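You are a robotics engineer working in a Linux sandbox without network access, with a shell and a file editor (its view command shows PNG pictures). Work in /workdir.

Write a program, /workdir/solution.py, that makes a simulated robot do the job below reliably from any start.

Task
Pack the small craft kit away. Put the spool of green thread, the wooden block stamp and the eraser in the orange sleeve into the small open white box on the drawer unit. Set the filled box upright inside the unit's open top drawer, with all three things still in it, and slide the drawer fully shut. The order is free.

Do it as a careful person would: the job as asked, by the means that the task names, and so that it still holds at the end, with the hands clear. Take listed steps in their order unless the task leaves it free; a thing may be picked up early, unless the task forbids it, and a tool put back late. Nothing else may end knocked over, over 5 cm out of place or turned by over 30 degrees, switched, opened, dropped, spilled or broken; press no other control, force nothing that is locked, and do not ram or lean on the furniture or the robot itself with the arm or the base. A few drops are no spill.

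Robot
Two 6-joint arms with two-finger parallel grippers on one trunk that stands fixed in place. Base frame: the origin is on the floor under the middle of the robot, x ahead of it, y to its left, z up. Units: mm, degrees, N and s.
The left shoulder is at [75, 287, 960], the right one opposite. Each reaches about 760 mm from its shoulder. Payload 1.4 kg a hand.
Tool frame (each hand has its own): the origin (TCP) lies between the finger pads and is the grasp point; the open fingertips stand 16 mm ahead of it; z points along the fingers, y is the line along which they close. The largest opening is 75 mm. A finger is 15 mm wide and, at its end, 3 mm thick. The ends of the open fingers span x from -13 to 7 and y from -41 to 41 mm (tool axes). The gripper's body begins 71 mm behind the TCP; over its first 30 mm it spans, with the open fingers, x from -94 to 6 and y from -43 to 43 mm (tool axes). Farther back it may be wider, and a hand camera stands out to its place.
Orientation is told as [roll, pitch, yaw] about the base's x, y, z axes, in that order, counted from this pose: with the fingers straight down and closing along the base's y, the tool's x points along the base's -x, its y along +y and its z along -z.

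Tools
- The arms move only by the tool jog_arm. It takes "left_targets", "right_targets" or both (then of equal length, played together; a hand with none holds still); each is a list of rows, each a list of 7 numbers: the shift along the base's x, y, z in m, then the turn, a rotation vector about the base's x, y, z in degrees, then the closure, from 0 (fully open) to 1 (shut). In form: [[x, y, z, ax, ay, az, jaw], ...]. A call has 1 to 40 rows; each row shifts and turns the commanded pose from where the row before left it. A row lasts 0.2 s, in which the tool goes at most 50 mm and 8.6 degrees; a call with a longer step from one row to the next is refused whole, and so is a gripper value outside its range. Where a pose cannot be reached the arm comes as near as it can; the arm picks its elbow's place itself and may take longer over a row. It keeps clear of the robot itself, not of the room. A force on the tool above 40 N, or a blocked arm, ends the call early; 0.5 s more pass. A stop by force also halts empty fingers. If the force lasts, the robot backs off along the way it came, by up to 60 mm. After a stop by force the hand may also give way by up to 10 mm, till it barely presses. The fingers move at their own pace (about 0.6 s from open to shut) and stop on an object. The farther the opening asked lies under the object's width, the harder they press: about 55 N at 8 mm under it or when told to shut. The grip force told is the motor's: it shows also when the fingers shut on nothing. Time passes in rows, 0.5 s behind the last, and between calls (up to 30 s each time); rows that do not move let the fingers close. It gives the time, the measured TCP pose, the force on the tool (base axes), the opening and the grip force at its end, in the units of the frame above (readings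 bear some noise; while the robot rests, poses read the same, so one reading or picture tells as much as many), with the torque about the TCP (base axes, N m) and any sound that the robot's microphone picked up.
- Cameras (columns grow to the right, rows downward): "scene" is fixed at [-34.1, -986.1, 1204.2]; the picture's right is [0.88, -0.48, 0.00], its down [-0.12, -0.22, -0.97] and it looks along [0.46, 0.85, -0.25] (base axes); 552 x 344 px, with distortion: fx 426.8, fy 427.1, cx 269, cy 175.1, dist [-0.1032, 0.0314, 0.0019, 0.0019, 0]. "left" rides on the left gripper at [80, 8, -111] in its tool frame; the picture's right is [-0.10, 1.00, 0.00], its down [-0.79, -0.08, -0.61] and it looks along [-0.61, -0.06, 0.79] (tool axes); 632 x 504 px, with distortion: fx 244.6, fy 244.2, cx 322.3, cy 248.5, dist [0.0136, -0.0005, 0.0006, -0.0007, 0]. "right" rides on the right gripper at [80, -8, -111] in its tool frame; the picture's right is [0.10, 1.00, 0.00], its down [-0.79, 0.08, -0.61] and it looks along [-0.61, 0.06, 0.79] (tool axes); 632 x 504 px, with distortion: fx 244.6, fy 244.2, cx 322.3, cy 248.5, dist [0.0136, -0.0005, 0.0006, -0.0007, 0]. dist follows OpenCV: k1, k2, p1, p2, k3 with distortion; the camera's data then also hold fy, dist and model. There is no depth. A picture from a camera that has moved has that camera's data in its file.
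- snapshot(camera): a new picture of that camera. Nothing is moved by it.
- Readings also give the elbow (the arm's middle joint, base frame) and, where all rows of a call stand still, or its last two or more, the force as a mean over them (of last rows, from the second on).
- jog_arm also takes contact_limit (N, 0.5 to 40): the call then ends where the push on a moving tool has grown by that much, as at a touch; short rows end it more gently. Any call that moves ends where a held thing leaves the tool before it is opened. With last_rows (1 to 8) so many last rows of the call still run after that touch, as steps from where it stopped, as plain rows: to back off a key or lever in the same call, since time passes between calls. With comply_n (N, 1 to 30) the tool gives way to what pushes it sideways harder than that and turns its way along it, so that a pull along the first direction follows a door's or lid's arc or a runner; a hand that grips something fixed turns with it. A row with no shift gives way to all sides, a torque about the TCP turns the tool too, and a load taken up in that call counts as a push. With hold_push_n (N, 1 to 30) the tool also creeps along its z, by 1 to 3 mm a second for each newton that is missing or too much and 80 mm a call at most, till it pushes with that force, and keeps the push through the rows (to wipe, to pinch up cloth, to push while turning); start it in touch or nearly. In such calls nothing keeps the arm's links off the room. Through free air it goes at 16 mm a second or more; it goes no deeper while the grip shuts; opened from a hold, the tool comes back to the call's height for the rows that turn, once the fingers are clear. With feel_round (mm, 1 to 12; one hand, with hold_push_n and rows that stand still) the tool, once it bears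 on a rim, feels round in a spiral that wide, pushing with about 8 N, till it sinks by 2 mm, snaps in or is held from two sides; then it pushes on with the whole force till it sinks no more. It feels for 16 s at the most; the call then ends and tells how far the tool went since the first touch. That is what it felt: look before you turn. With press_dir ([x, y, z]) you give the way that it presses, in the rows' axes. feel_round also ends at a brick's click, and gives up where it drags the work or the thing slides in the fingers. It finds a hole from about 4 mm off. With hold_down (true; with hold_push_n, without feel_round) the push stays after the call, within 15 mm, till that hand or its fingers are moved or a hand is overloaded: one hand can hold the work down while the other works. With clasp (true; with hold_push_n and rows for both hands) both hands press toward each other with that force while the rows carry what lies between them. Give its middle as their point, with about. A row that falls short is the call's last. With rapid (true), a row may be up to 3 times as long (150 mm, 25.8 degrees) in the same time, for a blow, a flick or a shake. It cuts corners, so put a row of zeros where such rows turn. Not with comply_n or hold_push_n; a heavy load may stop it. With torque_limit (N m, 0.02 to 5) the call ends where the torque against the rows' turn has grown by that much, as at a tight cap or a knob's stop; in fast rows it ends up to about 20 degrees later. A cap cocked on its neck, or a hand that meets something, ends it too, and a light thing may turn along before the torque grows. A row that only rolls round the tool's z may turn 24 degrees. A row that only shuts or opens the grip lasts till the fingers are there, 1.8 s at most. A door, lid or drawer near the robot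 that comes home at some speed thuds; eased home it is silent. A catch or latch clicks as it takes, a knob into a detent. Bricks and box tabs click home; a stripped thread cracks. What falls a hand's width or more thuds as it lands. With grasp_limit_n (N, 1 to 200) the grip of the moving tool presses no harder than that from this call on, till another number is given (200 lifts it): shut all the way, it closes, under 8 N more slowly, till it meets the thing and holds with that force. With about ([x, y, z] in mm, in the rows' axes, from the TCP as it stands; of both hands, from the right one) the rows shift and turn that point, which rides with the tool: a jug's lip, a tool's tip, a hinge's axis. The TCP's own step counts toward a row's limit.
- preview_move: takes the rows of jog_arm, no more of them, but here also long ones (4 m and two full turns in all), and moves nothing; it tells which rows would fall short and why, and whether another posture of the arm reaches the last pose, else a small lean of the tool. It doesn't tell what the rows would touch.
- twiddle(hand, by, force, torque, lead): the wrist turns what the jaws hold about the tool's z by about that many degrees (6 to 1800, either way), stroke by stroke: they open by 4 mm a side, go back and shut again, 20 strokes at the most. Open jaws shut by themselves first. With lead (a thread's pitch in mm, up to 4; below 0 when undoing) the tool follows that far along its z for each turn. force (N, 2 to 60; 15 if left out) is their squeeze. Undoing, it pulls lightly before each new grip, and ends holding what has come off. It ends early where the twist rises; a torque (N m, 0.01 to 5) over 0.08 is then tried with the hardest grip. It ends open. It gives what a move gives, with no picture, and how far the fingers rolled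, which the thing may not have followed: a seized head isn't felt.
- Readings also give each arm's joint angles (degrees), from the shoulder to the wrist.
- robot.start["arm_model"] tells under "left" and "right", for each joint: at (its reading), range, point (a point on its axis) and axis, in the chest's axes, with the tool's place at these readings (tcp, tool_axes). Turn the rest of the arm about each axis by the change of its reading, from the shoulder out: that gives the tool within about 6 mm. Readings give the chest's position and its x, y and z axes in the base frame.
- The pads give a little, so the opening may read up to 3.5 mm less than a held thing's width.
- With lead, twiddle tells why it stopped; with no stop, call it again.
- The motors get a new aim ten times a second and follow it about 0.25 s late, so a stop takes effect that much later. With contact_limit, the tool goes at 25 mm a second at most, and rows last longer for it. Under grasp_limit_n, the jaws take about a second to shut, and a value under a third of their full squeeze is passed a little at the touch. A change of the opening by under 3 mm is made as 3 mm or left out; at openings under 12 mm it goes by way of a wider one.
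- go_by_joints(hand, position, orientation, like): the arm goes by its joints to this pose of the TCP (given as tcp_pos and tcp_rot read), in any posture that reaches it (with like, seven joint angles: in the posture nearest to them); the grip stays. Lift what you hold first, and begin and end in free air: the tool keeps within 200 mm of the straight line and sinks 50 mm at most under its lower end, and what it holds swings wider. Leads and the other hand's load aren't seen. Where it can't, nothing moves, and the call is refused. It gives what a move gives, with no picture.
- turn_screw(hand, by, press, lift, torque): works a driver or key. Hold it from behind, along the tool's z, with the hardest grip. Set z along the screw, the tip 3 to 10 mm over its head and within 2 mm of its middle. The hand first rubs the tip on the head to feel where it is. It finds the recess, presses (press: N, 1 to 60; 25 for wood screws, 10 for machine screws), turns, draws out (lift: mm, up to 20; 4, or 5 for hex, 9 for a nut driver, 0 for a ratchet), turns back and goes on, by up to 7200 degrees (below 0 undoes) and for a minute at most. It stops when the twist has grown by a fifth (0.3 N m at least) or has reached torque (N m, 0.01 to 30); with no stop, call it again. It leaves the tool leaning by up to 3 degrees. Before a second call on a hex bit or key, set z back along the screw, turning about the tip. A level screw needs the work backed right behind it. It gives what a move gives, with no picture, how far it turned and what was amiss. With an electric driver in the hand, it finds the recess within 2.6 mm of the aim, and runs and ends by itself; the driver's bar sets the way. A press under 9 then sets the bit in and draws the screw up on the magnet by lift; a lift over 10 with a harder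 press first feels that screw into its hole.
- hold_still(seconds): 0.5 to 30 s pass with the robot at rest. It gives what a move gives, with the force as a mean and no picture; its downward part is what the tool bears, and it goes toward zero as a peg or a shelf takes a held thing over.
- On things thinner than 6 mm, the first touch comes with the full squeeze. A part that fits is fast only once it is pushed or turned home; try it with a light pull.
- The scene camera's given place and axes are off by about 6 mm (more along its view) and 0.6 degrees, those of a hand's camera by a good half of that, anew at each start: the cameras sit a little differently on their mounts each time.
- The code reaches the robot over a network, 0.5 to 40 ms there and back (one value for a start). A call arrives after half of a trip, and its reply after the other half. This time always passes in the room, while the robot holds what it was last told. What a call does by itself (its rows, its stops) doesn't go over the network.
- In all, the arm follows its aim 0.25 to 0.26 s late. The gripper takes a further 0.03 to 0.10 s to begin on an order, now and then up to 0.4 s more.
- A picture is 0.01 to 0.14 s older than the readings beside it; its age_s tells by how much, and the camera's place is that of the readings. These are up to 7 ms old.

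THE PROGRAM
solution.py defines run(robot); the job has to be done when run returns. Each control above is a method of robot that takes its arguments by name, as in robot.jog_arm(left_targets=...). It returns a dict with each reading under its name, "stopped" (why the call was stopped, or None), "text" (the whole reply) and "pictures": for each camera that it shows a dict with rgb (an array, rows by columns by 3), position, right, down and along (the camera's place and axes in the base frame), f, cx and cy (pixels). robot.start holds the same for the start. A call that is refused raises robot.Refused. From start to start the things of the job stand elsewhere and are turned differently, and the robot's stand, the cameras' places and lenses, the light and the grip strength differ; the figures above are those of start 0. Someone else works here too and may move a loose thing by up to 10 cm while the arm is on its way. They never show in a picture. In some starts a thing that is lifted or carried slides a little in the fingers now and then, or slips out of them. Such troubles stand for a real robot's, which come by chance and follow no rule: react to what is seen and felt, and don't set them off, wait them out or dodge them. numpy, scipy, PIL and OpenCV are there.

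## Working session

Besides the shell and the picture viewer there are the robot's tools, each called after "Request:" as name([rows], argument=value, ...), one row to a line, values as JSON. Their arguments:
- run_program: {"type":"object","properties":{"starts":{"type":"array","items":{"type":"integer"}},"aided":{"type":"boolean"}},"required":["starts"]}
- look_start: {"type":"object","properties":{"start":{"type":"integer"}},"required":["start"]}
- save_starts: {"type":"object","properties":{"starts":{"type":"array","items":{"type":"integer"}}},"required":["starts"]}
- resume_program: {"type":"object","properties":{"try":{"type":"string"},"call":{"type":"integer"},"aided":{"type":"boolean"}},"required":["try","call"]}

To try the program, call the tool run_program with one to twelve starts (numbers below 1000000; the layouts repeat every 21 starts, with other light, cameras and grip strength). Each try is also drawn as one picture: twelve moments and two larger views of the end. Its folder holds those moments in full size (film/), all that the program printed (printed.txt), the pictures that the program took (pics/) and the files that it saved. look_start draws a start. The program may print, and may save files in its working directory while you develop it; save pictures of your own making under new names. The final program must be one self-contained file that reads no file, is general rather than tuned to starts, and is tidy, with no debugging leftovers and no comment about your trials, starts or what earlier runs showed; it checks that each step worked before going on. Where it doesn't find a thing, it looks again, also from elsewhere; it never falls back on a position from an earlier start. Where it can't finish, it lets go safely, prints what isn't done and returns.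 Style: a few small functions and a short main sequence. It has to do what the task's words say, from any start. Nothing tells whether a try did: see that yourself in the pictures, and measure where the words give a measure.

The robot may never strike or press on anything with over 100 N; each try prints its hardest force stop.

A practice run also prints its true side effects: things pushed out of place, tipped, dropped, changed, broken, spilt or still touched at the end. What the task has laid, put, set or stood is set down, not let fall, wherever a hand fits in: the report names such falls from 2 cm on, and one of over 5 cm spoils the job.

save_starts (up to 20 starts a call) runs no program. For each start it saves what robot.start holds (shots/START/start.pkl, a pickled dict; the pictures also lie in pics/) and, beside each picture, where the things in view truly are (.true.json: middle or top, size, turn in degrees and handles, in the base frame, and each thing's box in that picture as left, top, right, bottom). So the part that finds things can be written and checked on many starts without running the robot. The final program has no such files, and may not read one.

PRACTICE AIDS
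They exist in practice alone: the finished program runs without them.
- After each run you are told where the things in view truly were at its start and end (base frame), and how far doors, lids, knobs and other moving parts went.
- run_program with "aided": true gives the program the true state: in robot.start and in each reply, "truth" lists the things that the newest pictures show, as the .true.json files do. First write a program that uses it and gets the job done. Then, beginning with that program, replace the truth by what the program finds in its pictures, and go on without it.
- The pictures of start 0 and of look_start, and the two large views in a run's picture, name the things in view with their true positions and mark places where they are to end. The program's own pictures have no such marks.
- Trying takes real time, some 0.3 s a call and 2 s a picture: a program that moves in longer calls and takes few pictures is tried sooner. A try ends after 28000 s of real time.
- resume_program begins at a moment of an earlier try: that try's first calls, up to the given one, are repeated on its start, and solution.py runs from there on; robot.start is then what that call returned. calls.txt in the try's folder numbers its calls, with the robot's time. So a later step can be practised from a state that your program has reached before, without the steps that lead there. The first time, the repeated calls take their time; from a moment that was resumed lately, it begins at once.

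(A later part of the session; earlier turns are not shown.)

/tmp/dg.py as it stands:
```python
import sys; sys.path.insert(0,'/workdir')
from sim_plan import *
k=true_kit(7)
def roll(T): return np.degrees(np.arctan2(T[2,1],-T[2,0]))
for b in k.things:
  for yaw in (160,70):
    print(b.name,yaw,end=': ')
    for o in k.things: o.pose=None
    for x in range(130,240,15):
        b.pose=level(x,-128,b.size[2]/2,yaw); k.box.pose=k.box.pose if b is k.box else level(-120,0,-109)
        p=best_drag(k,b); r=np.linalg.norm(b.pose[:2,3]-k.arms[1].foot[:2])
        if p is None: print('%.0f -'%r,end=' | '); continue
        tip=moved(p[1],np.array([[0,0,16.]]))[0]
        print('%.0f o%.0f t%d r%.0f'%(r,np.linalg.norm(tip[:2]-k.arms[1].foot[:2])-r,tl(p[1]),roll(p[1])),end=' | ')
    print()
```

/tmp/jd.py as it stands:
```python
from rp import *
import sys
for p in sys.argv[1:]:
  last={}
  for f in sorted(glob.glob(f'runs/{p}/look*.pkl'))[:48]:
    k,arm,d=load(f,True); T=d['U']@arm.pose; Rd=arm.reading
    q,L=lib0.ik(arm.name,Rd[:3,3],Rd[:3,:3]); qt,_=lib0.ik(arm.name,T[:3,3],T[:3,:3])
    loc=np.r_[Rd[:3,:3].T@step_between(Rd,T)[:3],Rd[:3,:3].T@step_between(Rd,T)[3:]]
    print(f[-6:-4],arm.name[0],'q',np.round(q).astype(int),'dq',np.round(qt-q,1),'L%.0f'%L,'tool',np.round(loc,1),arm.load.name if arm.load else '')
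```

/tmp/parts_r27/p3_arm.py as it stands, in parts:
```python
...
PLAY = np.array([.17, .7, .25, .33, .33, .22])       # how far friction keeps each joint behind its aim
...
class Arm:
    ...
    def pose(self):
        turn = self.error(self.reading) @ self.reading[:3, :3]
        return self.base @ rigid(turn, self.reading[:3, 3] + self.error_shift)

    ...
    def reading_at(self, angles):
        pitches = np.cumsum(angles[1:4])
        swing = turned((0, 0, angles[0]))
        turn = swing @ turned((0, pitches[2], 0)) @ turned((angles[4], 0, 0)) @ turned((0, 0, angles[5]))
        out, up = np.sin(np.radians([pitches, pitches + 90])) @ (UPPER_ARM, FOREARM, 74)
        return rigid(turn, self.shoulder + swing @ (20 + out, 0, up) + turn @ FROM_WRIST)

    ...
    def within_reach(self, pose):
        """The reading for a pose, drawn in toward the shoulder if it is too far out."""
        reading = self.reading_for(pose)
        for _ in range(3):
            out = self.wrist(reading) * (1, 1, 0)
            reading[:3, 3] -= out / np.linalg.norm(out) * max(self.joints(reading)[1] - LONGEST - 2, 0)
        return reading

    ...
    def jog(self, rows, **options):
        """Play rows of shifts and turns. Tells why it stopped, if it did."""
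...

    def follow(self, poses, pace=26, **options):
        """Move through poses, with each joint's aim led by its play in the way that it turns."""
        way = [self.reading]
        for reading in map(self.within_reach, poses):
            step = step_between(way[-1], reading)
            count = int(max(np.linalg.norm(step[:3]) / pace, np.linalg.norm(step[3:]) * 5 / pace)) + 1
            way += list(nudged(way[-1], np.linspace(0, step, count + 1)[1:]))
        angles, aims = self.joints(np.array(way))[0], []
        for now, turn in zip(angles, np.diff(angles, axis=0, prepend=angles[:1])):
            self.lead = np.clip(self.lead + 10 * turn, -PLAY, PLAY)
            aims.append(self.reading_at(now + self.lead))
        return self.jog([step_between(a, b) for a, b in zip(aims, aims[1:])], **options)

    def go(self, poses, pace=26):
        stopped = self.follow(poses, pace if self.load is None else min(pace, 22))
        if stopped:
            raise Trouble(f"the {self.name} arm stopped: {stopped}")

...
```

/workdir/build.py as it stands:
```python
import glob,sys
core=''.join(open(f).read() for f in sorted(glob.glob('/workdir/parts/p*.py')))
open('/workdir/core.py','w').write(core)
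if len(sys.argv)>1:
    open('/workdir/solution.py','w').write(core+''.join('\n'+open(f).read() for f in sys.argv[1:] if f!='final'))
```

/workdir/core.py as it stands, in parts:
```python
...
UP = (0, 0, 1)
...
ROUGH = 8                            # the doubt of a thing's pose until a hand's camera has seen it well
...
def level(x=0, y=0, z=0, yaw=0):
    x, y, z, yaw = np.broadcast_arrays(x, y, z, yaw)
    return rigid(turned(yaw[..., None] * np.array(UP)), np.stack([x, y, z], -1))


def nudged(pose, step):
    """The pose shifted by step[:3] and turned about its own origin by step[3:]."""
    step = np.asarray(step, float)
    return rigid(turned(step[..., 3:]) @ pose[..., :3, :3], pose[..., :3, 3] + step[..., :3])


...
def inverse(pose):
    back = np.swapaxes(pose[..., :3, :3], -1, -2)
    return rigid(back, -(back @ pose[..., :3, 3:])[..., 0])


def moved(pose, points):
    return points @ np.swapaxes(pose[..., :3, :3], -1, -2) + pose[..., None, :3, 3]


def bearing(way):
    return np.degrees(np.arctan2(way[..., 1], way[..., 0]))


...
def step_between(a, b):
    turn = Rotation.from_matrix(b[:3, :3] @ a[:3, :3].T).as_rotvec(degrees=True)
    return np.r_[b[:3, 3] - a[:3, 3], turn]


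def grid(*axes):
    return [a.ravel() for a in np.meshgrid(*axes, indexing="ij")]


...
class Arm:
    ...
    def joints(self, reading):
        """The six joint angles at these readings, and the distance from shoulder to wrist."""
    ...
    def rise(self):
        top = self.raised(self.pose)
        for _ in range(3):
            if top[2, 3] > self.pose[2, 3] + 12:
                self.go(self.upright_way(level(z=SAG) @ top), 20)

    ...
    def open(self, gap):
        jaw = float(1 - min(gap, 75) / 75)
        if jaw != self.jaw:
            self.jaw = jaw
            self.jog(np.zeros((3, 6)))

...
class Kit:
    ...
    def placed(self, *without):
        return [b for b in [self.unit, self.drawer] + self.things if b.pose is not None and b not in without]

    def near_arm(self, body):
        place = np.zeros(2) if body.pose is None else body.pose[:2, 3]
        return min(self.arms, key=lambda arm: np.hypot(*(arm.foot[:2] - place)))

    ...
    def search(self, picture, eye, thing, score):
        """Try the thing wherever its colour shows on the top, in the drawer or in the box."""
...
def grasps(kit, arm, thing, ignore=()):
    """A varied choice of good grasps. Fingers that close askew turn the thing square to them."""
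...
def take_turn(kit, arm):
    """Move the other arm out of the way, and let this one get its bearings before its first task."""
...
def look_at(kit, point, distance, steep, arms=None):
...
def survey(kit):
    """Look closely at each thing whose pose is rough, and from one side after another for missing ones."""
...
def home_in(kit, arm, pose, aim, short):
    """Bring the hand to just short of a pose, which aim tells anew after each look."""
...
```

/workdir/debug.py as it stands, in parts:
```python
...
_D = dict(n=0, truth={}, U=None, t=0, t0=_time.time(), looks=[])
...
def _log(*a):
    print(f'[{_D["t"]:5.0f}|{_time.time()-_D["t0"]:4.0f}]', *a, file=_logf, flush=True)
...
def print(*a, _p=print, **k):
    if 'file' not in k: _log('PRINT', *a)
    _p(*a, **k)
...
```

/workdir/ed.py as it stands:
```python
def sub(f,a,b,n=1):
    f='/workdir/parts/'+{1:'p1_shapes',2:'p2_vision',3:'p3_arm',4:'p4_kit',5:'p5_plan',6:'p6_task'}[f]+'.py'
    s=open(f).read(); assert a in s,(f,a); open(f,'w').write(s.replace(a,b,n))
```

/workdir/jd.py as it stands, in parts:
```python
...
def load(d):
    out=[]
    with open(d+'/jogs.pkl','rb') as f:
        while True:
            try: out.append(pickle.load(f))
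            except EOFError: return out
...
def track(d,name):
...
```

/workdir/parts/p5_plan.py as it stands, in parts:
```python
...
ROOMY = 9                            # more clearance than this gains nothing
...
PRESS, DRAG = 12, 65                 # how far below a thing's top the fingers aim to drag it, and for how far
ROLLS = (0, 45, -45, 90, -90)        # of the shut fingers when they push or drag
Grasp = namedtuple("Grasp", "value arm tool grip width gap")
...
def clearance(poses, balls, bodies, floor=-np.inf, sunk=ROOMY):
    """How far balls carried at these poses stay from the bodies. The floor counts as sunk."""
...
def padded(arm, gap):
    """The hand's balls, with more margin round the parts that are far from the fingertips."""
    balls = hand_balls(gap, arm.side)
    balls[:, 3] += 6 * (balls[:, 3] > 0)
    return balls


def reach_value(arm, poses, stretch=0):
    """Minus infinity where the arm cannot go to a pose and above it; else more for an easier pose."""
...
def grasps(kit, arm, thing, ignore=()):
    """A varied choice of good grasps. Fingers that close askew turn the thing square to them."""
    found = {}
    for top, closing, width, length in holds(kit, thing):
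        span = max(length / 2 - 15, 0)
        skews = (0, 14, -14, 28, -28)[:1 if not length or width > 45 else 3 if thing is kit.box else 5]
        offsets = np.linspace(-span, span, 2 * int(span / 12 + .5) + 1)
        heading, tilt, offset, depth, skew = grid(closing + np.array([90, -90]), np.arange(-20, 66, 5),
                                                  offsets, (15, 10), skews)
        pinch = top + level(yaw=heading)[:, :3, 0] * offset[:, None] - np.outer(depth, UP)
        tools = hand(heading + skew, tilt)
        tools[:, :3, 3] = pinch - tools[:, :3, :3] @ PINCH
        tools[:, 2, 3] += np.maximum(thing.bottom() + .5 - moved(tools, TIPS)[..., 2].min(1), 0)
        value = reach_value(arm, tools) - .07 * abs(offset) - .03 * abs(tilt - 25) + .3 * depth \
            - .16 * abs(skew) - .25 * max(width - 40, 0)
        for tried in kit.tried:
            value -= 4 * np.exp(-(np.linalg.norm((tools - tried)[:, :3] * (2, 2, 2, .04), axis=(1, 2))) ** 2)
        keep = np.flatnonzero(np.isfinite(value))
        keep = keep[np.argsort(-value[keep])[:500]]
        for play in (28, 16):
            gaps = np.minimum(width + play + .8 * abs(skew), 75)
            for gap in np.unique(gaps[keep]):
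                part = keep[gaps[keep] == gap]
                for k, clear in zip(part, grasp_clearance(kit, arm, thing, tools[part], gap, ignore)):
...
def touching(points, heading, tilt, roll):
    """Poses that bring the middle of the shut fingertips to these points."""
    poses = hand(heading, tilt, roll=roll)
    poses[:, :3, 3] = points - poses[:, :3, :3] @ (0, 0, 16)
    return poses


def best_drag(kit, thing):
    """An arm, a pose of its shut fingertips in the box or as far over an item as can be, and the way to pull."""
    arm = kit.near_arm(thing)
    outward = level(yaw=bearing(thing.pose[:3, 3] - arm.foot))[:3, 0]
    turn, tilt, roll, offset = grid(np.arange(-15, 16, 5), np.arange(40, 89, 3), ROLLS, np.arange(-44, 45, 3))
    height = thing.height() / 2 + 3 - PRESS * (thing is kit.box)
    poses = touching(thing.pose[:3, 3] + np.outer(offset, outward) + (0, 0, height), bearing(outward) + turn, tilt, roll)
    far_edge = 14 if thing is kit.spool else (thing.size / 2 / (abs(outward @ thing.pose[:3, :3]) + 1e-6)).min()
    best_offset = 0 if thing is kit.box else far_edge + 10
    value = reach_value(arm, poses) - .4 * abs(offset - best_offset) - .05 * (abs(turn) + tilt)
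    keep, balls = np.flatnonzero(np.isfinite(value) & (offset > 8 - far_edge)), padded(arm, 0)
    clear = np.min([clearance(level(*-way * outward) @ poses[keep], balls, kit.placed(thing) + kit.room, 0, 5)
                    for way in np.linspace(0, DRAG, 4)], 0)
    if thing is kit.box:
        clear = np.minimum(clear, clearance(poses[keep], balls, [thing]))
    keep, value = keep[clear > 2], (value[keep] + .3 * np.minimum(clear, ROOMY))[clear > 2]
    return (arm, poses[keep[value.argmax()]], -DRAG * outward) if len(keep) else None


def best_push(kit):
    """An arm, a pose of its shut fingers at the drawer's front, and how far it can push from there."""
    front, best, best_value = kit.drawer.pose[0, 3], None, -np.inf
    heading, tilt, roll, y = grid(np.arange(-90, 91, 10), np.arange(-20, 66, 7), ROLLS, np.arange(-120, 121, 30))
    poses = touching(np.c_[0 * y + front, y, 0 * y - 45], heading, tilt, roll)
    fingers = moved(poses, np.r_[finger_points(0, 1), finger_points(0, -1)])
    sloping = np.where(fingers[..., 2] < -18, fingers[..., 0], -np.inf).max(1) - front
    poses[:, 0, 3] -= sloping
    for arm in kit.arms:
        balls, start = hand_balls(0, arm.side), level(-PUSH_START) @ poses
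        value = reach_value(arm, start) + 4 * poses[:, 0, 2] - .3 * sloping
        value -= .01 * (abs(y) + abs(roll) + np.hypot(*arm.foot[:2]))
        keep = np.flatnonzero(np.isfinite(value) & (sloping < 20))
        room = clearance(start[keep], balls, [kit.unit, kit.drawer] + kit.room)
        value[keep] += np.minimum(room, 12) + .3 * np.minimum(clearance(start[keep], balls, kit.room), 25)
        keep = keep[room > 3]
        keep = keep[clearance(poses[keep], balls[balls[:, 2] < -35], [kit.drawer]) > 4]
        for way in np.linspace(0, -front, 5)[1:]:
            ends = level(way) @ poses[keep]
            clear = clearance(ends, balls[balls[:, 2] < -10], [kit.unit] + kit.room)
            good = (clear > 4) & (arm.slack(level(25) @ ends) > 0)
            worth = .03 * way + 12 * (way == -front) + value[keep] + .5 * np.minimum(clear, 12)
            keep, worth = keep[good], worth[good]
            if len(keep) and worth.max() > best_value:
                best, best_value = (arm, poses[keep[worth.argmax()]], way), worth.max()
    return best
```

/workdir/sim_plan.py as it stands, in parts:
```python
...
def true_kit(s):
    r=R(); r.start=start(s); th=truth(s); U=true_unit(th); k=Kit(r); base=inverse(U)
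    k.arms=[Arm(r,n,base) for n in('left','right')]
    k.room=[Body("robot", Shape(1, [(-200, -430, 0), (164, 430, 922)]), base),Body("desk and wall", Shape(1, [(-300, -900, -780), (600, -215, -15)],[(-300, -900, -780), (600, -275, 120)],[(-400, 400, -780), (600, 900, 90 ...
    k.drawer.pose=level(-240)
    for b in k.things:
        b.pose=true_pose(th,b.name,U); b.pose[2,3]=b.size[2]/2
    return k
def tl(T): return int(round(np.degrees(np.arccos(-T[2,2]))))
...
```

View /workdir/viz/a.png

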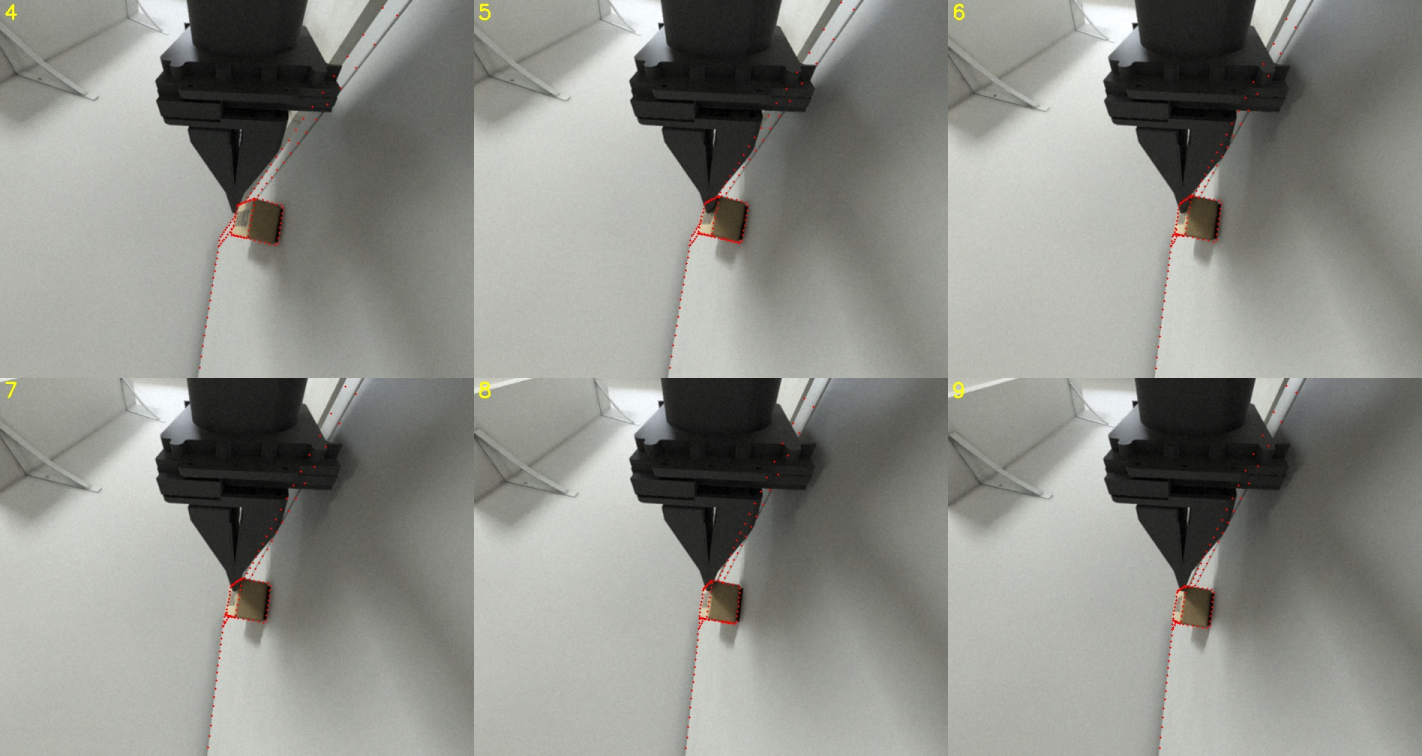

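```bash
cd /workdir && python - <<'E'
from jd import *
arm,o=track('runs/030_start238','right')
for e in o:
    if e['n']>=22: print(e['n'],e['k'][:3],e['pos'].round(0),'L%.0f Lc%.0f'%(e['L'],e['Lc']),'q',e['q'].round(1),e['qr'],'tau',e['tau'][1:4])
import pickle
for n in (5,6,7,8):
    p=pickle.load(open(f'runs/030_start238/look{n:02d}.pkl','rb')); print(n,p['data']['position'],p['data'].get('age_s'),p['state']['arms']['right']['reading'][:3,3])
E
```

```text
22 hol [ 809. -152.  813.] L516 Lc516 q [10.4 94.7  5.5  9.8 11.4 95.4] [10.4, 94.6, 0.0, 19.5, -4.0, 101.4, 95.4] tau [-0.17 -0.18 -0.11]
24 jog [ 812. -152.  824.] L516 Lc516 q [10.3 94.5  4.6  9.7 11.  95.5] [10.2, 94.1, 0.0, 19.2, -4.6, 101.0, 95.5] tau [1.26 0.77 0.37]
25 jog [ 811. -149.  828.] L515 Lc515 q [10.5 92.5  8.4  7.3 11.2 95.5] [10.5, 92.4, 0.0, 22.5, -6.6, 101.1, 95.5] tau [1.49 0.83 0.36]
26 jog [ 810. -152.  821.] L515 Lc516 q [10.3 92.6  9.2  7.  10.7 95.4] [10.3, 92.4, 0.0, 23.4, -7.0, 100.8, 95.5] tau [ 0.13 -0.15 -0.17]
27 jog [ 809. -153.  804.] L516 Lc517 q [10.4 96.9  3.4  9.2 11.4 95.4] [10.4, 96.3, 0.0, 18.5, -5.3, 101.5, 95.4] tau [-0.92 -0.59 -0.29]
28 hol [ 808. -151.  805.] L516 Lc517 q [10.5 96.3  4.7  8.6 11.5 95.4] [10.5, 96.3, 0.0, 18.6, -5.3, 101.5, 95.4] tau [-0.43 -0.3  -0.14]
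30 jog [ 809. -151.  800.] L515 Lc517 q [10.5 96.9  8.   1.1 11.5 95.7] [10.5, 96.7, 0.0, 22.2, -12.9, 101.5, 95.7] tau [-3.66 -2.17 -1.12]
31 hol [ 809. -150.  801.] L515 Lc517 q [10.6 96.9  7.8  1.1 11.6 95.7] [10.6, 96.7, 0.0, 22.1, -12.9, 101.6, 95.7] tau [-2.15 -1.33 -0.66]
34 jog [ 808. -151.  833.] L508 Lc509 q [10.5 89.9 20.5 -9.9 11.5 96. ] [10.5, 90.0, 0.0, 34.0, -23.5, 101.5, 95.9] tau [-1.95 -1.53 -0.62]
35 hol [ 802. -152.  808.] L507 Lc509 q [10.5 89.9 22.1 -7.1 11.5 95.9] [10.6, 89.8, 0.0, 35.9, -20.8, 101.6, 96.0] tau [-3.43 -1.38 -1.07]
37 jog [ 795. -154.  802.] L500 Lc501 q [ 10.5  87.9  28.4 -12.   11.6  96. ] [10.5, 87.8, 0.0, 42.3, -25.8, 101.5, 96.0] tau [-0.8  -0.35 -0.33]
38 hol [ 795. -154.  802.] L500 Lc501 q [ 10.5  87.9  28.5 -12.1  11.5  96. ] [10.5, 87.9, 0.0, 42.3, -25.8, 101.6, 96.0] tau [-1.12 -0.87 -0.47]
40 jog [ 788. -155.  802.] L493 Lc493 q [ 10.6  85.2  34.3 -15.2  11.6  96. ] [10.6, 85.1, 0.0, 48.1, -28.9, 101.6, 96.0] tau [-0.98 -1.04 -0.35]
41 hol [ 788. -155.  802.] L493 Lc493 q [ 10.6  85.1  34.3 -15.1  11.5  96. ] [10.6, 85.2, 0.0, 48.1, -28.9, 101.6, 96.0] tau [-1.14 -1.22 -0.46]
43 jog [ 779. -156.  797.] L486 Lc485 q [ 10.6  82.9  39.5 -17.1  11.7  96.4] [10.6, 82.9, 0.0, 53.3, -30.8, 101.7, 96.4] tau [ 0.23 -1.    0.21]
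44 hol [ 779. -156.  797.] L486 Lc485 q [ 10.6  82.9  39.6 -17.1  11.6  96.4] [10.6, 82.9, 0.0, 53.4, -30.8, 101.7, 96.4] tau [-1.32 -1.66 -0.39]
5 [702.9 -67.2 835.5] 0.042 [ 808.7 -152.7  804.2]
6 [701.5 -66.7 826.9] 0.049 [ 808.6 -151.3  799.8]
7 [694.8 -68.3 831.8] 0.036 [ 808.3 -151.2  832.7]
8 [686.9 -69.8 825.1] 0.052 [ 794.9 -154.3  801.8]
```

```bash
cd /workdir && cat > /tmp/tr.py <<'E'
import sys; sys.path.insert(0,'/workdir')
from jd import *
import glob
rows=[]
for d in sum([glob.glob(f'runs/{int(a):03d}_start*') for a in sys.argv[1:]],[]):
  for name in ('left','right'):
    arm,o=track(d,name)
    for p,a,b in zip(o,o[1:],o[2:]):
        if a['k']=='jog_arm' and b['k']=='hold_still' and b['n']==a['n']+1 and abs(np.array(a['rows'])[:,:6]).sum()>0:
            last=np.array(a['rows'][-1]); prev=nudged(a['cmd'],-np.r_[last[:3]*1000,last[3:6]])
            dq=abs(arm.joints(prev)[0]-a['qc'])
            rows.append((dq[1:4].max(),a['L'],np.linalg.norm(a['pos']-b['pos']),len(a['rows'])))
r=np.array(rows)
for lo,hi in ((0,1),(1,2),(2,3),(3,4),(4,6),(6,9),(9,50)):
    for a,b in ((0,495),(495,520)):
        m=(r[:,0]>=lo)&(r[:,0]<hi)&(r[:,1]>a)&(r[:,1]<=b)
        if m.any(): print(f'dq {lo}-{hi} L>{a}: n {m.sum()} drift median {np.median(r[m,2]):.1f} p90 {np.percentile(r[m,2],90):.1f} max {r[m,2].max():.1f}')
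E
python /tmp/tr.py 28 29 30
```

```text
dq 0-1 L>495: n 5 drift median 0.2 p90 1.4 max 1.8
dq 1-2 L>0: n 1 drift median 0.2 p90 0.2 max 0.2
dq 1-2 L>495: n 15 drift median 0.5 p90 1.5 max 5.5
dq 2-3 L>0: n 8 drift median 0.5 p90 1.6 max 2.7
dq 2-3 L>495: n 38 drift median 0.4 p90 1.7 max 3.6
dq 3-4 L>0: n 24 drift median 0.3 p90 0.9 max 1.1
dq 3-4 L>495: n 7 drift median 0.5 p90 0.9 max 1.0
dq 4-6 L>495: n 4 drift median 0.3 p90 0.7 max 0.8
dq 6-9 L>495: n 3 drift median 1.6 p90 21.0 max 25.9
```

```bash
cd /workdir && python - <<'E'
from ed import sub
s=open('parts/p5_plan.py').read()
a=s.index('def best_drag'); b=s.index('def best_push')
s=s[:a]+'''def best_drag(kit, thing):
    """An arm, a pose of its shut fingertips in the box or beyond an item's edge, and the way to pull."""
    arm, is_box = kit.near_arm(thing), thing is kit.box
    frame = level(*thing.pose[:3, 3], bearing(thing.pose[:3, 3] - arm.foot))
    asides = (0,) if is_box or thing is kit.spool else np.arange(-24, 25, 6)
    turn, tilt, roll, along, aside, height = grid((-10, 0, 10), np.arange(40, 86, 3), ROLLS, np.arange(-44, 45, 4),
                                                  asides, (-9, -4) if is_box else (3,))
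    points = moved(frame, np.c_[along, aside, height + thing.height() / 2])
    poses = touching(points, bearing(frame[:3, 0]) + turn, tilt, roll)
    outward, across = (inverse(thing.pose) @ frame)[:3, :2].T + 1e-6
    sides = (np.outer((1, -1), thing.size / 2)[:, None] - np.outer(aside, across)) / outward
    near, far = sides.min(0).max(1), sides.max(0).min(1)
    best_along = 0 if is_box else 24 if thing is kit.spool else far + 10
    value = reach_value(arm, poses, 2) - .4 * abs(along - best_along) - .3 * abs(aside) - .05 * (abs(turn) + tilt)
    keep, balls = np.flatnonzero(np.isfinite(value) & (np.minimum(along, far) > near + 8)), padded(arm, 0)
    keep = keep[value[keep] > value[keep].max(initial=-np.inf) - 20]
    clear = np.min([clearance(level(*-way * frame[:3, 0]) @ poses[keep], balls, kit.placed(thing) + kit.room, 0, 5)
                    for way in np.linspace(0, DRAG, 4)], 0)
    if is_box:
        clear = np.minimum(clear, clearance(poses[keep], balls, [thing]))
    keep, value = keep[clear > 2], (value[keep] - 2 * height[keep] + .3 * np.minimum(clear, ROOMY))[clear > 2]
    return (arm, poses[keep[value.argmax()]], -DRAG * frame[:3, 0]) if len(keep) else None


'''+s[b:]
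s=s.replace('ROLLS = (0, 45, -45, 90, -90)        # of','ROLLS = (0, 45, -45, 90, -90)        # of')
s=s.replace('np.arange(40, 86, 3), ROLLS, np.arange(-44, 45, 4),\n                                                  asides,','np.arange(40, 86, 3), ROLLS + (106, -106),\n                                                  np.arange(-44, 45, 4), asides,')
open('parts/p5_plan.py','w').write(s)
s=open('parts/p3_arm.py').read()
a=s.index('    def follow('); b=s.index('    def go(')
s=s[:a]+'''    def follow(self, poses, pace=26, **options):
        """Move through poses that lie close together, with each joint's aim led by its play in the way it turns."""
        way = np.array([self.reading] + [self.within_reach(pose) for pose in poses])
        angles = self.joints(way)[0]
        aims = [self.reading_at(angles[0] + self.lead)]
        for start, turn, step in zip(angles, np.diff(angles, axis=0), map(step_between, way, way[1:])):
            count = int(max(np.linalg.norm(step[:3]), 5 * np.linalg.norm(step[3:]), 6 * abs(turn).max()) / pace) + 1
            for k in range(1, count + 1):
                self.lead = np.clip(self.lead + 10 * turn / count, -PLAY, PLAY)
                aims.append(self.reading_at(start + turn * k / count + self.lead))
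        return self.jog([step_between(a, b) for a, b in zip(aims, aims[1:])], **options)

'''+s[b:]
open('parts/p3_arm.py','w').write(s)
E
python build.py debug.py && sed -i "s/print('%.0f o%.0f t%d r%.0f'%(r,np.linalg.norm(tip\[:2\]-k.arms\[1\].foot\[:2\])-r,tl(p\[1\]),roll(p\[1\]))/print('%.0f o%.0f a%.0f z%.0f t%d r%.0f'%(r,np.linalg.norm(tip[:2]-k.arms[1].foot[:2])-r,np.cross(-p[2]\/65,tip-b.pose[:3,3])[2],tip[2],tl(p[1]),roll(p[1]))/" /tmp/dg.py && time python /tmp/dg.py
```

```text
box 160: 715 o0 a0 z36 t61 r0 | 730 o0 a0 z36 t61 r0 | 745 o0 a0 z36 t61 r90 | 759 o0 a0 z36 t61 r90 | 774 o-24 a-0 z36 t70 r-45 | 789 o-36 a-0 z41 t73 r-45 | 804 - | 818 - | 
box 70: 715 o0 a0 z36 t49 r90 | 730 o0 a0 z36 t55 r90 | 745 o0 a0 z36 t58 r-90 | 759 o-16 a-0 z36 t55 r90 | 774 o-8 a0 z41 t64 r90 | 789 - | 804 - | 818 - | 
stamp 160: 715 o40 a0 z30 t67 r90 | 730 o40 a-0 z30 t70 r90 | 745 o20 a12 z30 t70 r90 | 759 o0 a24 z30 t70 r90 | 774 o0 a24 z30 t73 r90 | 789 o-16 a12 z30 t70 r90 | 804 - | 818 - | 
stamp 70: 715 o28 a-0 z30 t61 r-106 | 730 o28 a-0 z30 t70 r90 | 745 o28 a0 z30 t70 r90 | 759 o16 a-0 z30 t73 r90 | 774 o0 a0 z30 t73 r90 | 789 o-16 a-12 z30 t70 r90 | 804 - | 818 - | 
eraser 160: 715 o32 a0 z15 t64 r90 | 730 o20 a6 z15 t64 r90 | 745 o12 a12 z15 t64 r90 | 759 o0 a18 z15 t64 r90 | 774 o-12 a18 z15 t64 r90 | 789 - | 804 - | 818 - | 
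eraser 70: 715 o24 a0 z15 t61 r90 | 730 o20 a0 z15 t64 r90 | 745 o16 a0 z15 t64 r90 | 759 o4 a0 z15 t64 r90 | 774 o-8 a-6 z15 t67 r90 | 789 - | 804 - | 818 - | 
spool 160: 715 o24 a0 z46 t58 r-106 | 730 o24 a0 z46 t67 r-106 | 745 o24 a-0 z46 t79 r90 | 759 o20 a0 z46 t79 r90 | 774 o4 a-0 z46 t79 r90 | 789 o-8 a-0 z46 t79 r90 | 804 - | 818 - | 
spool 70: 715 o24 a0 z46 t58 r-106 | 730 o24 a0 z46 t67 r-106 | 745 o24 a-0 z46 t79 r90 | 759 o20 a0 z46 t79 r90 | 774 o4 a-0 z46 t79 r90 | 789 o-8 a-0 z46 t79 r90 | 804 - | 818 - | 
real	0m43.514s
user	0m47.806s
sys	0m2.675s
```

```bash
cd /workdir && python - <<'E'
from ed import sub
sub(5,'''np.arange(40, 86, 3), ROLLS + (106, -106),
                                                  np.arange(-44, 45, 4), asides,''','''np.arange(40, 86, 3), ROLLS, np.arange(-44, 45, 4),
                                                  asides,''')
E
python build.py debug.py; cat > dl.py <<'E'
import re,sys,glob
for l in open(glob.glob(f'runs/{int(sys.argv[1]):03d}_start{sys.argv[2]}')[0]+'/log.txt'):
    l=re.sub('  +',' ',l)
    if 'LOOK' in l: last=re.search(r'(%s[+-].*?)( era| spo| dr| sta)'%sys.argv[3],l).group(1)
    elif 'DRAG' in l or 'CARRY' in l or 'PRINT' in l: print(l[12:].strip()[:50],last)
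E
```

```text
(no output)
```

Request:
resume_program(try="027_start238", call=137, aided=true)

```text
start 238: the program ran to its end; ended at 1418 s after 551 calls; force stops 0; side effects: none; picture: runs/031_start238/film.png
truly, at the start (base frame, mm): thread spool middle [734.0, -218.0, 801.0], turned -173.0 degrees; storage box middle [707.0, -48.0, 802.0], turned -6.0 degrees; wood block stamp middle [734.0, -148.0, 793.0], turned 160.0 degrees; eraser middle [683.0, 158.0, 786.0], turned -176.0 degrees; top craft drawer unit drawer inside top [591.0, -30.0, 649.0], turned -90.0 degrees; top craft drawer unit drawer middle [508.0, -30.0, 680.0], slid to 240.0 (shut 0.0, open 335.0); punch plunger middle [509.0, -380.0, 800.0], slid to -0.0 (shut 0.0, open 16.0); punch lever middle [541.0, -380.0, 808.0], turned to -9.0 degrees (shut -9.0, open 2.0); orange card strip middle [525.0, -590.0, 760.0], its own corners [[457.0, -619.0, 760.0], [597.0, -606.0, 760.0], [593.0, -561.0, 760.0], [453.0, -574.0, 760.0]], 100% lying open; circle punch middle [541.0, -380.0, 784.0], turned -90.0 degrees; brown kraft card middle [535.0, -715.0, 760.0], its own corners [[458.0, -764.0, 760.0], [606.0, -771.0, 760.0], [612.0, -666.0, 760.0], [464.0, -659.0, 760.0]], 100% lying open
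truly, at the end (base frame, mm): thread spool middle [505.0, 50.0, 674.0], turned -78.0 degrees; storage box middle [505.0, 17.0, 671.0], turned 90.0 degrees; wood block stamp middle [827.0, -158.0, 793.0], turned 156.0 degrees; eraser middle [667.0, 125.0, 786.0], turned 149.0 degrees; top craft drawer unit drawer inside top [591.0, -30.0, 649.0], turned -90.0 degrees; top craft drawer unit drawer middle [508.0, -30.0, 680.0], slid to 240.0 (shut 0.0, open 335.0); punch lever middle [541.0, -380.0, 808.0], turned to -9.0 degrees (shut -9.0, open 2.0); circle punch middle [541.0, -380.0, 784.0], turned -90.0 degrees; punch plunger middle [509.0, -380.0, 800.0], slid to -0.0 (shut 0.0, open 16.0); press crank middle [699.0, -535.0, 863.0], turned to 0.0 degrees (shut 0.0, open 360.0); press roller middle [825.0, -535.0, 831.0], turned to 0.0 degrees (shut 0.0, open 360.0); embossing press middle [825.0, -535.0, 819.0], turned -90.0 degrees; stapler arm middle [1000.0, -471.0, 801.0], turned to -0.0 degrees (shut 0.0, open 9.0)
truly, parts that move: top craft drawer unit drawer slides from 0 (shut) to 335 (open) mm: 240 at the start, 240 to 240 on the way, 240 at the end; punch plunger slides from 0 (shut) to 16 (open) mm: -0 at the start, -0 to -0 on the way, -0 at the end; punch lever turns from -9 (shut) to 2 (open) degrees: -9 at the start, -9 to -9 on the way, -9 at the end; second craft drawer unit drawer slides from 0 (shut) to 335 (open) mm: 0 at the start, 0 to 0 on the way, 0 at the end; stapler arm turns from 0 (shut) to 9 (open) degrees: -0 at the start, -0 to -0 on the way, -0 at the end; press roller turns from 0 (shut) to 360 (open) degrees: 0 at the start, 0 to 0 on the way, 0 at the end; press crank turns from 0 (shut) to 360 (open) degrees: 0 at the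 start, 0 to 0 on the way, 0 at the end
Stopped: too many attempts
Not done: the filled box is not in the drawer; the drawer is not shut
```

```bash
cd /workdir && python dl.py 31 238 sta; python /tmp/tr.py 31
```

```text
RAG stamp sta+[7 9 10](192,-126,14 y155)e(0,1,0 y-1)
RAG stamp sta+[8 10 10](192,-128,14 y156)e(0,-1,0 y-0)
DRAG stamp sta+[8 10 10](193,-128,14 y155)e(1,-1,0 y-1)
DRAG stamp sta+[8 10 10](193,-128,14 y156)e(1,-1,0 y-0)
DRAG stamp sta+[8 10 10](193,-128,13 y155)e(1,-1,0 y-1)
DRAG stamp sta+[8 10 10](193,-128,14 y155)e(1,-1,0 y-1)
DRAG stamp sta+[8 10 10](193,-128,14 y156)e(1,-1,0 y-0)
DRAG stamp sta+[8 10 10](193,-128,14 y156)e(1,-1,0 y-0)
DRAG stamp sta+[8 10 10](193,-128,14 y155)e(1,-1,1 y-1)
DRAG stamp sta+[8 10 10](193,-128,14 y156)e(1,-1,0 y-0)
DRAG stamp sta+[8 10 10](193,-128,14 y156)e(1,-1,0 y0)
DRAG stamp sta+[8 10 10](194,-128,13 y155)e(1,-1,0 y-0)
DRAG stamp sta+[8 10 10](194,-128,14 y155)e(1,0,0 y-0)
DRAG stamp sta+[8 10 10](194,-128,14 y155)e(1,-0,0 y0)
DRAG stamp sta+[8 10 10](194,-128,14 y155)e(1,0,0 y-0)
DRAG stamp sta+[8 10 10](194,-128,14 y155)e(1,-0,0 y-0)
DRAG stamp sta+[7 10 10](195,-128,13 y155)e(1,0,0 y0)
DRAG stamp sta+[8 10 10](195,-128,14 y155)e(1,-0,0 y0)
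DRAG stamp sta+[8 10 10](194,-128,14 y155)e(0,0,0 y0)
DRAG stamp sta+[8 10 10](194,-128,14 y155)e(0,0,1 y-1)
DRAG stamp sta+[8 10 10](197,-129,13 y156)e(1,-1,0 y1)
DRAG stamp sta+[8 10 10](196,-129,14 y155)e(-0,-1,1 y0)
DRAG stamp sta+[8 10 10](196,-129,14 y155)e(0,-1,0 y0)
DRAG stamp sta+[8 10 10](197,-129,14 y156)e(1,-1,0 y1)
DRAG stamp sta+[8 10 10](197,-129,14 y156)e(1,-1,0 y1)
DRAG stamp sta+[8 10 10](197,-129,14 y155)e(1,-1,0 y-0)
PRINT Stopped: too many attempts sta+[8 10 10](196,-129,14 y156)e(0,-1,0 y-0)
PRINT Not done: the filled box is not in the drawe sta+[8 10 10](196,-129,14 y156)e(0,-1,0 y-0)
dq 0-1 L>495: n 3 drift median 0.5 p90 1.3 max 1.5
dq 1-2 L>0: n 1 drift median 0.3 p90 0.3 max 0.3
dq 1-2 L>495: n 16 drift median 0.2 p90 0.9 max 2.9
dq 2-3 L>0: n 8 drift median 0.3 p90 0.6 max 0.8
dq 2-3 L>495: n 10 drift median 0.5 p90 1.6 max 5.6
dq 3-4 L>0: n 18 drift median 0.2 p90 0.5 max 0.6
dq 3-4 L>495: n 24 drift median 0.2 p90 0.7 max 1.2
```

```bash
cd /workdir && python - <<'E'
import glob,re
for d in sorted(glob.glob('runs/0[12]*_start*')):
    if int(d[5:8])<13 or d.endswith('238'): continue
    try: L=[re.sub('  +',' ',l) for l in open(d+'/log.txt')]
    except: continue
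    for i,l in enumerate(L):
        m=re.search(r'DRAG (\w\w\w)',l)
        if m:
            looks=[x for x in L[i:] if 'LOOK' in x][:4]; low=[x for x in L[i:] if 'lower to' in x][2][12:60]
            g=lambda x:(re.search(m.group(1)+r'[+-](?:\[[^]]*\])?(\([^)]*\))?',x).group(1))
            print(d[5:],m.group(1),low.strip(),g(looks[0]),'->',g(looks[2]),g(looks[3]))
E
```

```text
013_start3 spo wer to (249,-128,65 t70 h-47) left [ 3. -2. 10. (274,-124,21 y40) -> (261,-128,22 y30) (262,-128,22 y29)
013_start3 spo ower to (242,-129,67 t64 h-48) left [-0.2 -1.6 - (262,-128,22 y29) -> (248,-131,22 y122) (249,-131,22 y123)
013_start3 spo lower to (237,-131,67 t61 h-49) left [ 1. -0.5 2 (249,-131,22 y123) -> (243,-133,21 y76) (243,-133,21 y76)
013_start3 spo lower to (232,-133,68 t58 h-50) left [-0. -1.6 - (243,-133,21 y76) -> (238,-134,22 y102) (238,-135,22 y101)
013_start3 spo lower to (228,-138,67 t73 h36) left [ 0.5 -1.7 - (238,-135,22 y101) -> (236,-137,22 y163) (236,-139,22 y163)
013_start3 spo lower to (133,130,15 t45 h-42) left [ 0.9 -0.7 - (236,-139,22 y163) -> (236,-138,21 y56) (234,-139,21 y56)
014_start117 box ower to (190,-43,67 t76 h64) left [ 2.2 0.9 0.4 (205,83,22 y140) -> (154,104,22 y143) (157,104,22 y142)
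014_start117 spo lower to (112,74,37 t55 h-37) left [ 1.1 -0.9 -2 (186,-44,22 y111) -> (184,-46,22 y111) (167,-54,14 y113 L90)
014_start117 spo lower to (173,90,58 t70 h-55) left [ 0.1 0. -0.7 (167,-57,14 y114 L90) -> (127,-72,14 y110 L90) (127,-75,14 y109 L90)
014_start117 box lower to (36,74,15 t50 h55) left [ 0.7 0.7 -0.1 (206,77,22 y153) -> (140,100,22 y151) (142,100,22 y152)
014_start119 spo lower to (284,-114,31 t45 h-42) left [ 1.1 -3.2 (333,-158,22 y150) -> (288,-118,22 y147) (288,-118,22 y147)
014_start121 spo ower to (91,-134,17 t30 h20) left [ 0.4 -2.4 -1. (203,-56,22 y108) -> (205,-56,22 y109) (147,-78,22 y111)
019_start150 spo wer to (260,-129,57 t82 h48) left [-0.2 0.1 3.8 (275,-124,22 y9) -> (275,-125,22 y9) (269,-121,22 y167)
019_start150 spo ower to (260,-124,54 t79 h48) left [ 0. 0.4 2. - (270,-121,22 y167) -> (248,-128,22 y135) (248,-129,22 y135)
019_start150 spo lower to (143,116,40 t45 h-43) left [ 2.8 0.9 3. (248,-129,22 y135) -> (192,-141,22 y139) (191,-141,22 y139)
019_start158 spo lower to (106,-164,42 t30 h-5) left [ 1.4 -0.2 - (203,-3,21 y73) -> (149,-27,21 y74) (149,-27,21 y73)
019_start159 box ower to (20,-113,40 t50 h-30) left [-0.6 0.5 0.3 (207,84,22 y139) -> (150,100,22 y136) (152,99,22 y136)
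019_start159 spo lower to (33,151,52 t59 h30) left [ 0.6 0.2 3.7 None -> (122,-9,21 y37) (121,-10,21 y37)
019_start161 era wer to (34,145,72 t25 h61) left [-0. 1.1 0.6 0.2 (-51,-170,-125 y179) -> (-51,-170,-125 y179) (-51,-170,-125 y179)
019_start161 era lower to (67,125,62 t26 h-32) left [-2.1 1.4 -2. (-51,-170,-125 y179) -> (196,138,6 y64) (193,133,6 y64)
019_start163 spo ower to (91,-134,41 t35 h19) left [-2.3 -0.8 -2. (204,-56,22 y40) -> (204,-56,22 y40) (147,-78,22 y43)
027_start222 box wer to (170,99,44 t70 h-59) left [-1. -1.2 -2.7 (206,85,22 y140) -> (148,105,22 y139) (150,105,22 y139)
027_start222 spo lower to (111,70,57 t55 h-40) left [ 1.4 -0.4 1. (186,-44,21 y81) -> (185,-44,21 y81) (135,-63,22 y167)
027_start243 box wer to (193,-42,67 t76 h-26) left [ 1.5 -1.1 6.1 (205,83,22 y139) -> (154,104,22 y146) (155,105,22 y145)
027_start243 spo lower to (124,68,57 t55 h-35) left [ 0. 0.3 1.7 (186,-45,22 y93) -> (184,-46,22 y93) (132,-61,22 y94)
```

```bash
cd /workdir && cat > /tmp/gr.py <<'E'
import sys; sys.path.insert(0,'/workdir')
from sim_plan import *
k=true_kit(7); arm=k.arms[1]
for b in k.items:
  print(b.name,end=': ')
  for yaw in (0,20,40,60,80,100,130,160) if b is not k.spool else (0,):
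    for o in k.things: o.pose=None
    k.box.pose=level(-120,0,-109); best=None
    for x in range(100,220,5):
        b.pose=level(x,-128,b.size[2]/2,yaw+12)
        g=grasps(k,arm,b)
        if not g: break
        best=(np.linalg.norm(b.pose[:2,3]-arm.foot[:2]),g[0].value,tl(g[0].tool))
    print('%d: r%.0f v%.0f t%d'%(yaw,*best) if best else '-',end=' | ')
  print()
E
time python /tmp/gr.py
```

```text
stamp: 0: r720 v-8 t60 | 20: r720 v-12 t60 | 40: r710 v-14 t55 | 60: r701 v-9 t65 | 80: r710 v-9 t60 | 100: r705 v-13 t55 | 130: r715 v-11 t60 | 160: r720 v-8 t60 | 
eraser: 0: r725 v-9 t60 | 20: r720 v-9 t60 | 40: r705 v-11 t55 | 60: r701 v-12 t65 | 80: r710 v-12 t60 | 100: r696 v-13 t55 | 130: r715 v-9 t60 | 160: r725 v-10 t60 | 
spool: 0: r720 v-6 t60 | 
real	0m2.135s
user	0m2.233s
sys	0m0.091s
```

```bash
cd /workdir && python - <<'E'
from ed import sub
s=open('parts/p5_plan.py').read()
a=s.index('def best_drag'); b=s.index('def best_push')
s=s[:a]+'''def best_drag(kit, thing):
    """An arm, a pose of its shut fingertips in the box or beyond an item's edge, and the way to pull.

    Rubber clings to the top, so for the stamp and the eraser the fingers stay steep enough to hook them."""
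    arm, is_box = kit.near_arm(thing), thing is kit.box
    outward = level(yaw=bearing(thing.pose[:3, 3] - arm.foot))[:3, 0]
    tilts = np.arange(41, 63 if thing in (kit.stamp, kit.eraser) else 87, 3)
    turn, tilt, roll, offset, height = grid(np.arange(-15, 16, 5), tilts, ROLLS, np.arange(-44, 45, 3),
                                            (-9, -4) if is_box else (3,))
    points = thing.pose[:3, 3] + np.outer(offset, outward) + np.outer(height + thing.height() / 2, UP)
    poses = touching(points, bearing(outward) + turn, tilt, roll)
    far_edge = 14 if thing is kit.spool else (thing.size / 2 / (abs(outward @ thing.pose[:3, :3]) + 1e-6)).min()
    best_offset = 0 if is_box else far_edge + 10
    value = reach_value(arm, poses, 2) - .4 * abs(offset - best_offset) - .05 * (abs(turn) + tilt) - 2 * height
    keep, balls = np.flatnonzero(np.isfinite(value) & (offset > 8 - far_edge)), padded(arm, 0)
    clear = np.min([clearance(level(*-way * outward) @ poses[keep], balls, kit.placed(thing) + kit.room, 0, 5)
                    for way in np.linspace(0, DRAG, 4)], 0)
    if is_box:
        clear = np.minimum(clear, clearance(poses[keep], balls, [thing]))
    keep, value = keep[clear > 2], (value[keep] + .3 * np.minimum(clear, ROOMY))[clear > 2]
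    return (arm, poses[keep[value.argmax()]], -DRAG * outward) if len(keep) else None


'''+s[b:]
open('parts/p5_plan.py','w').write(s)
sub(5,'''        offsets = np.linspace(-span, span, 2 * int(span / 12 + .5) + 1)
''','''        offsets = np.linspace(-span, span, 2 * int(span / 12 + .5) + 1)
        if thing in (kit.stamp, kit.eraser):            # by its very end, if it is too far for a better hold
            offsets = np.r_[offsets, length / 2 - 3, 3 - length / 2]
''')
sub(5,'''            - .16 * abs(skew) - .25 * max(width - 40, 0)
''','''            - .16 * abs(skew) - .25 * max(width - 40, 0) - 8 * (abs(offset) > span)
''')
E
python build.py debug.py; python /tmp/gr.py; python /tmp/dg.py | cut -c1-150
```

```text
stamp: 0: r735 v-20 t60 | 20: r730 v-21 t60 | 40: r720 v-23 t55 | 60: r710 v-17 t65 | 80: r720 v-15 t60 | 100: r715 v-21 t55 | 130: r725 v-22 t65 | 160: r730 v-15 t60 | 
eraser: 0: r735 v-16 t60 | 20: r730 v-17 t60 | 40: r720 v-23 t55 | 60: r705 v-18 t65 | 80: r715 v-17 t60 | 100: r701 v-19 t55 | 130: r725 v-18 t60 | 160: r735 v-16 t60 | 
spool: 0: r720 v-6 t60 | 
box 160: 715 o1 a-0 z36 t62 r0 | 730 o-2 a0 z36 t62 r45 | 745 o1 a0 z36 t59 r90 | 759 o-20 a-0 z36 t59 r-90 | 774 o-26 a0 z36 t71 r-45 | 789 o-26 a0 z
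box 70: 715 o1 a0 z36 t50 r90 | 730 o1 a0 z36 t56 r90 | 745 o-2 a-0 z36 t56 r90 | 759 o-8 a-0 z36 t68 r-45 | 774 o-11 a-0 z41 t62 r90 | 789 - | 804 - 
stamp 160: 715 o40 a0 z30 t62 r90 | 730 o31 a0 z30 t62 r90 | 745 o16 a0 z30 t62 r90 | 759 o1 a-0 z30 t62 r90 | 774 o-14 a-0 z30 t62 r90 | 789 - | 804 
stamp 70: 715 o28 a-0 z30 t62 r90 | 730 o28 a-0 z30 t62 r90 | 745 o16 a0 z30 t62 r90 | 759 o1 a-0 z30 t62 r90 | 774 - | 789 - | 804 - | 818 - | 
eraser 160: 715 o31 a0 z15 t62 r90 | 730 o31 a0 z15 t62 r90 | 745 o16 a0 z15 t62 r90 | 759 o1 a-0 z15 t62 r90 | 774 - | 789 - | 804 - | 818 - | 
eraser 70: 715 o22 a-0 z15 t59 r90 | 730 o22 a0 z15 t62 r90 | 745 o16 a0 z15 t62 r90 | 759 o1 a-0 z15 t62 r90 | 774 - | 789 - | 804 - | 818 - | 
spool 160: 715 o25 a-0 z46 t62 r90 | 730 o25 a0 z46 t68 r90 | 745 o22 a0 z46 t77 r90 | 759 o22 a-0 z46 t80 r90 | 774 o7 a0 z46 t80 r90 | 789 - | 804 -
spool 70: 715 o25 a-0 z46 t62 r90 | 730 o25 a0 z46 t68 r90 | 745 o22 a0 z46 t77 r90 | 759 o22 a-0 z46 t80 r90 | 774 o7 a0 z46 t80 r90 | 789 - | 804 - 
```

```bash
cd /workdir && cat > inject3.py <<'E'

# ---- practice only: push things far out first, to make layouts that test the reach
def _push_out(kit, thing, goal):
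    for _ in range(3):
        arm = kit.near_arm(thing); take_turn(kit, arm)
        r = np.linalg.norm(thing.pose[:2, 3] - arm.foot[:2])
        if r > goal - 4: break
        out = level(yaw=bearing(thing.pose[:3, 3] - arm.foot))[:3, 0]
        edge = (thing.size / 2 / (abs(out @ thing.pose[:3, :3]) + 1e-6)).min()
        p = thing.pose[:3, 3] - out * (edge + 16); p[2] = 8
        pose = touching(p[None], bearing(out) + np.zeros(1), np.array([56.]), np.array([90.]))[0]
        arm.rise(); arm.open(0); home_in(kit, arm, pose, lambda: pose, 0)
        arm.go([level(*out * k) @ pose for k in np.linspace(0, min(goal - r, 60) + 11, 10)], 8)
        arm.go([level(*-out * 15) @ arm.pose], 8)
        thing.doubt = ROUGH; look_at(kit, thing.pose[:3, 3], 260, 35, [arm])
    _log('PRINT set up', thing.name, np.linalg.norm(thing.pose[:2, 3] - arm.foot[:2]), bearing(thing.pose[:3, 0]) - bearing(out))
_pack = pack
def pack(kit, tried):
    if not _D.get('set'):
        _D['set'] = 1; take_turn(kit, kit.arms[1]); survey(kit)
        goal = 722 + 20 * (kit.robot.start['left_finger_gap'] * 0 + abs(kit.arms[0].base[0, 3]) * 977 % 1)
        for thing in kit.stamp, kit.eraser: _push_out(kit, thing, goal)
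    return _pack(kit, tried)
E
python build.py debug.py inject3.py
```

```text
(no output)
```

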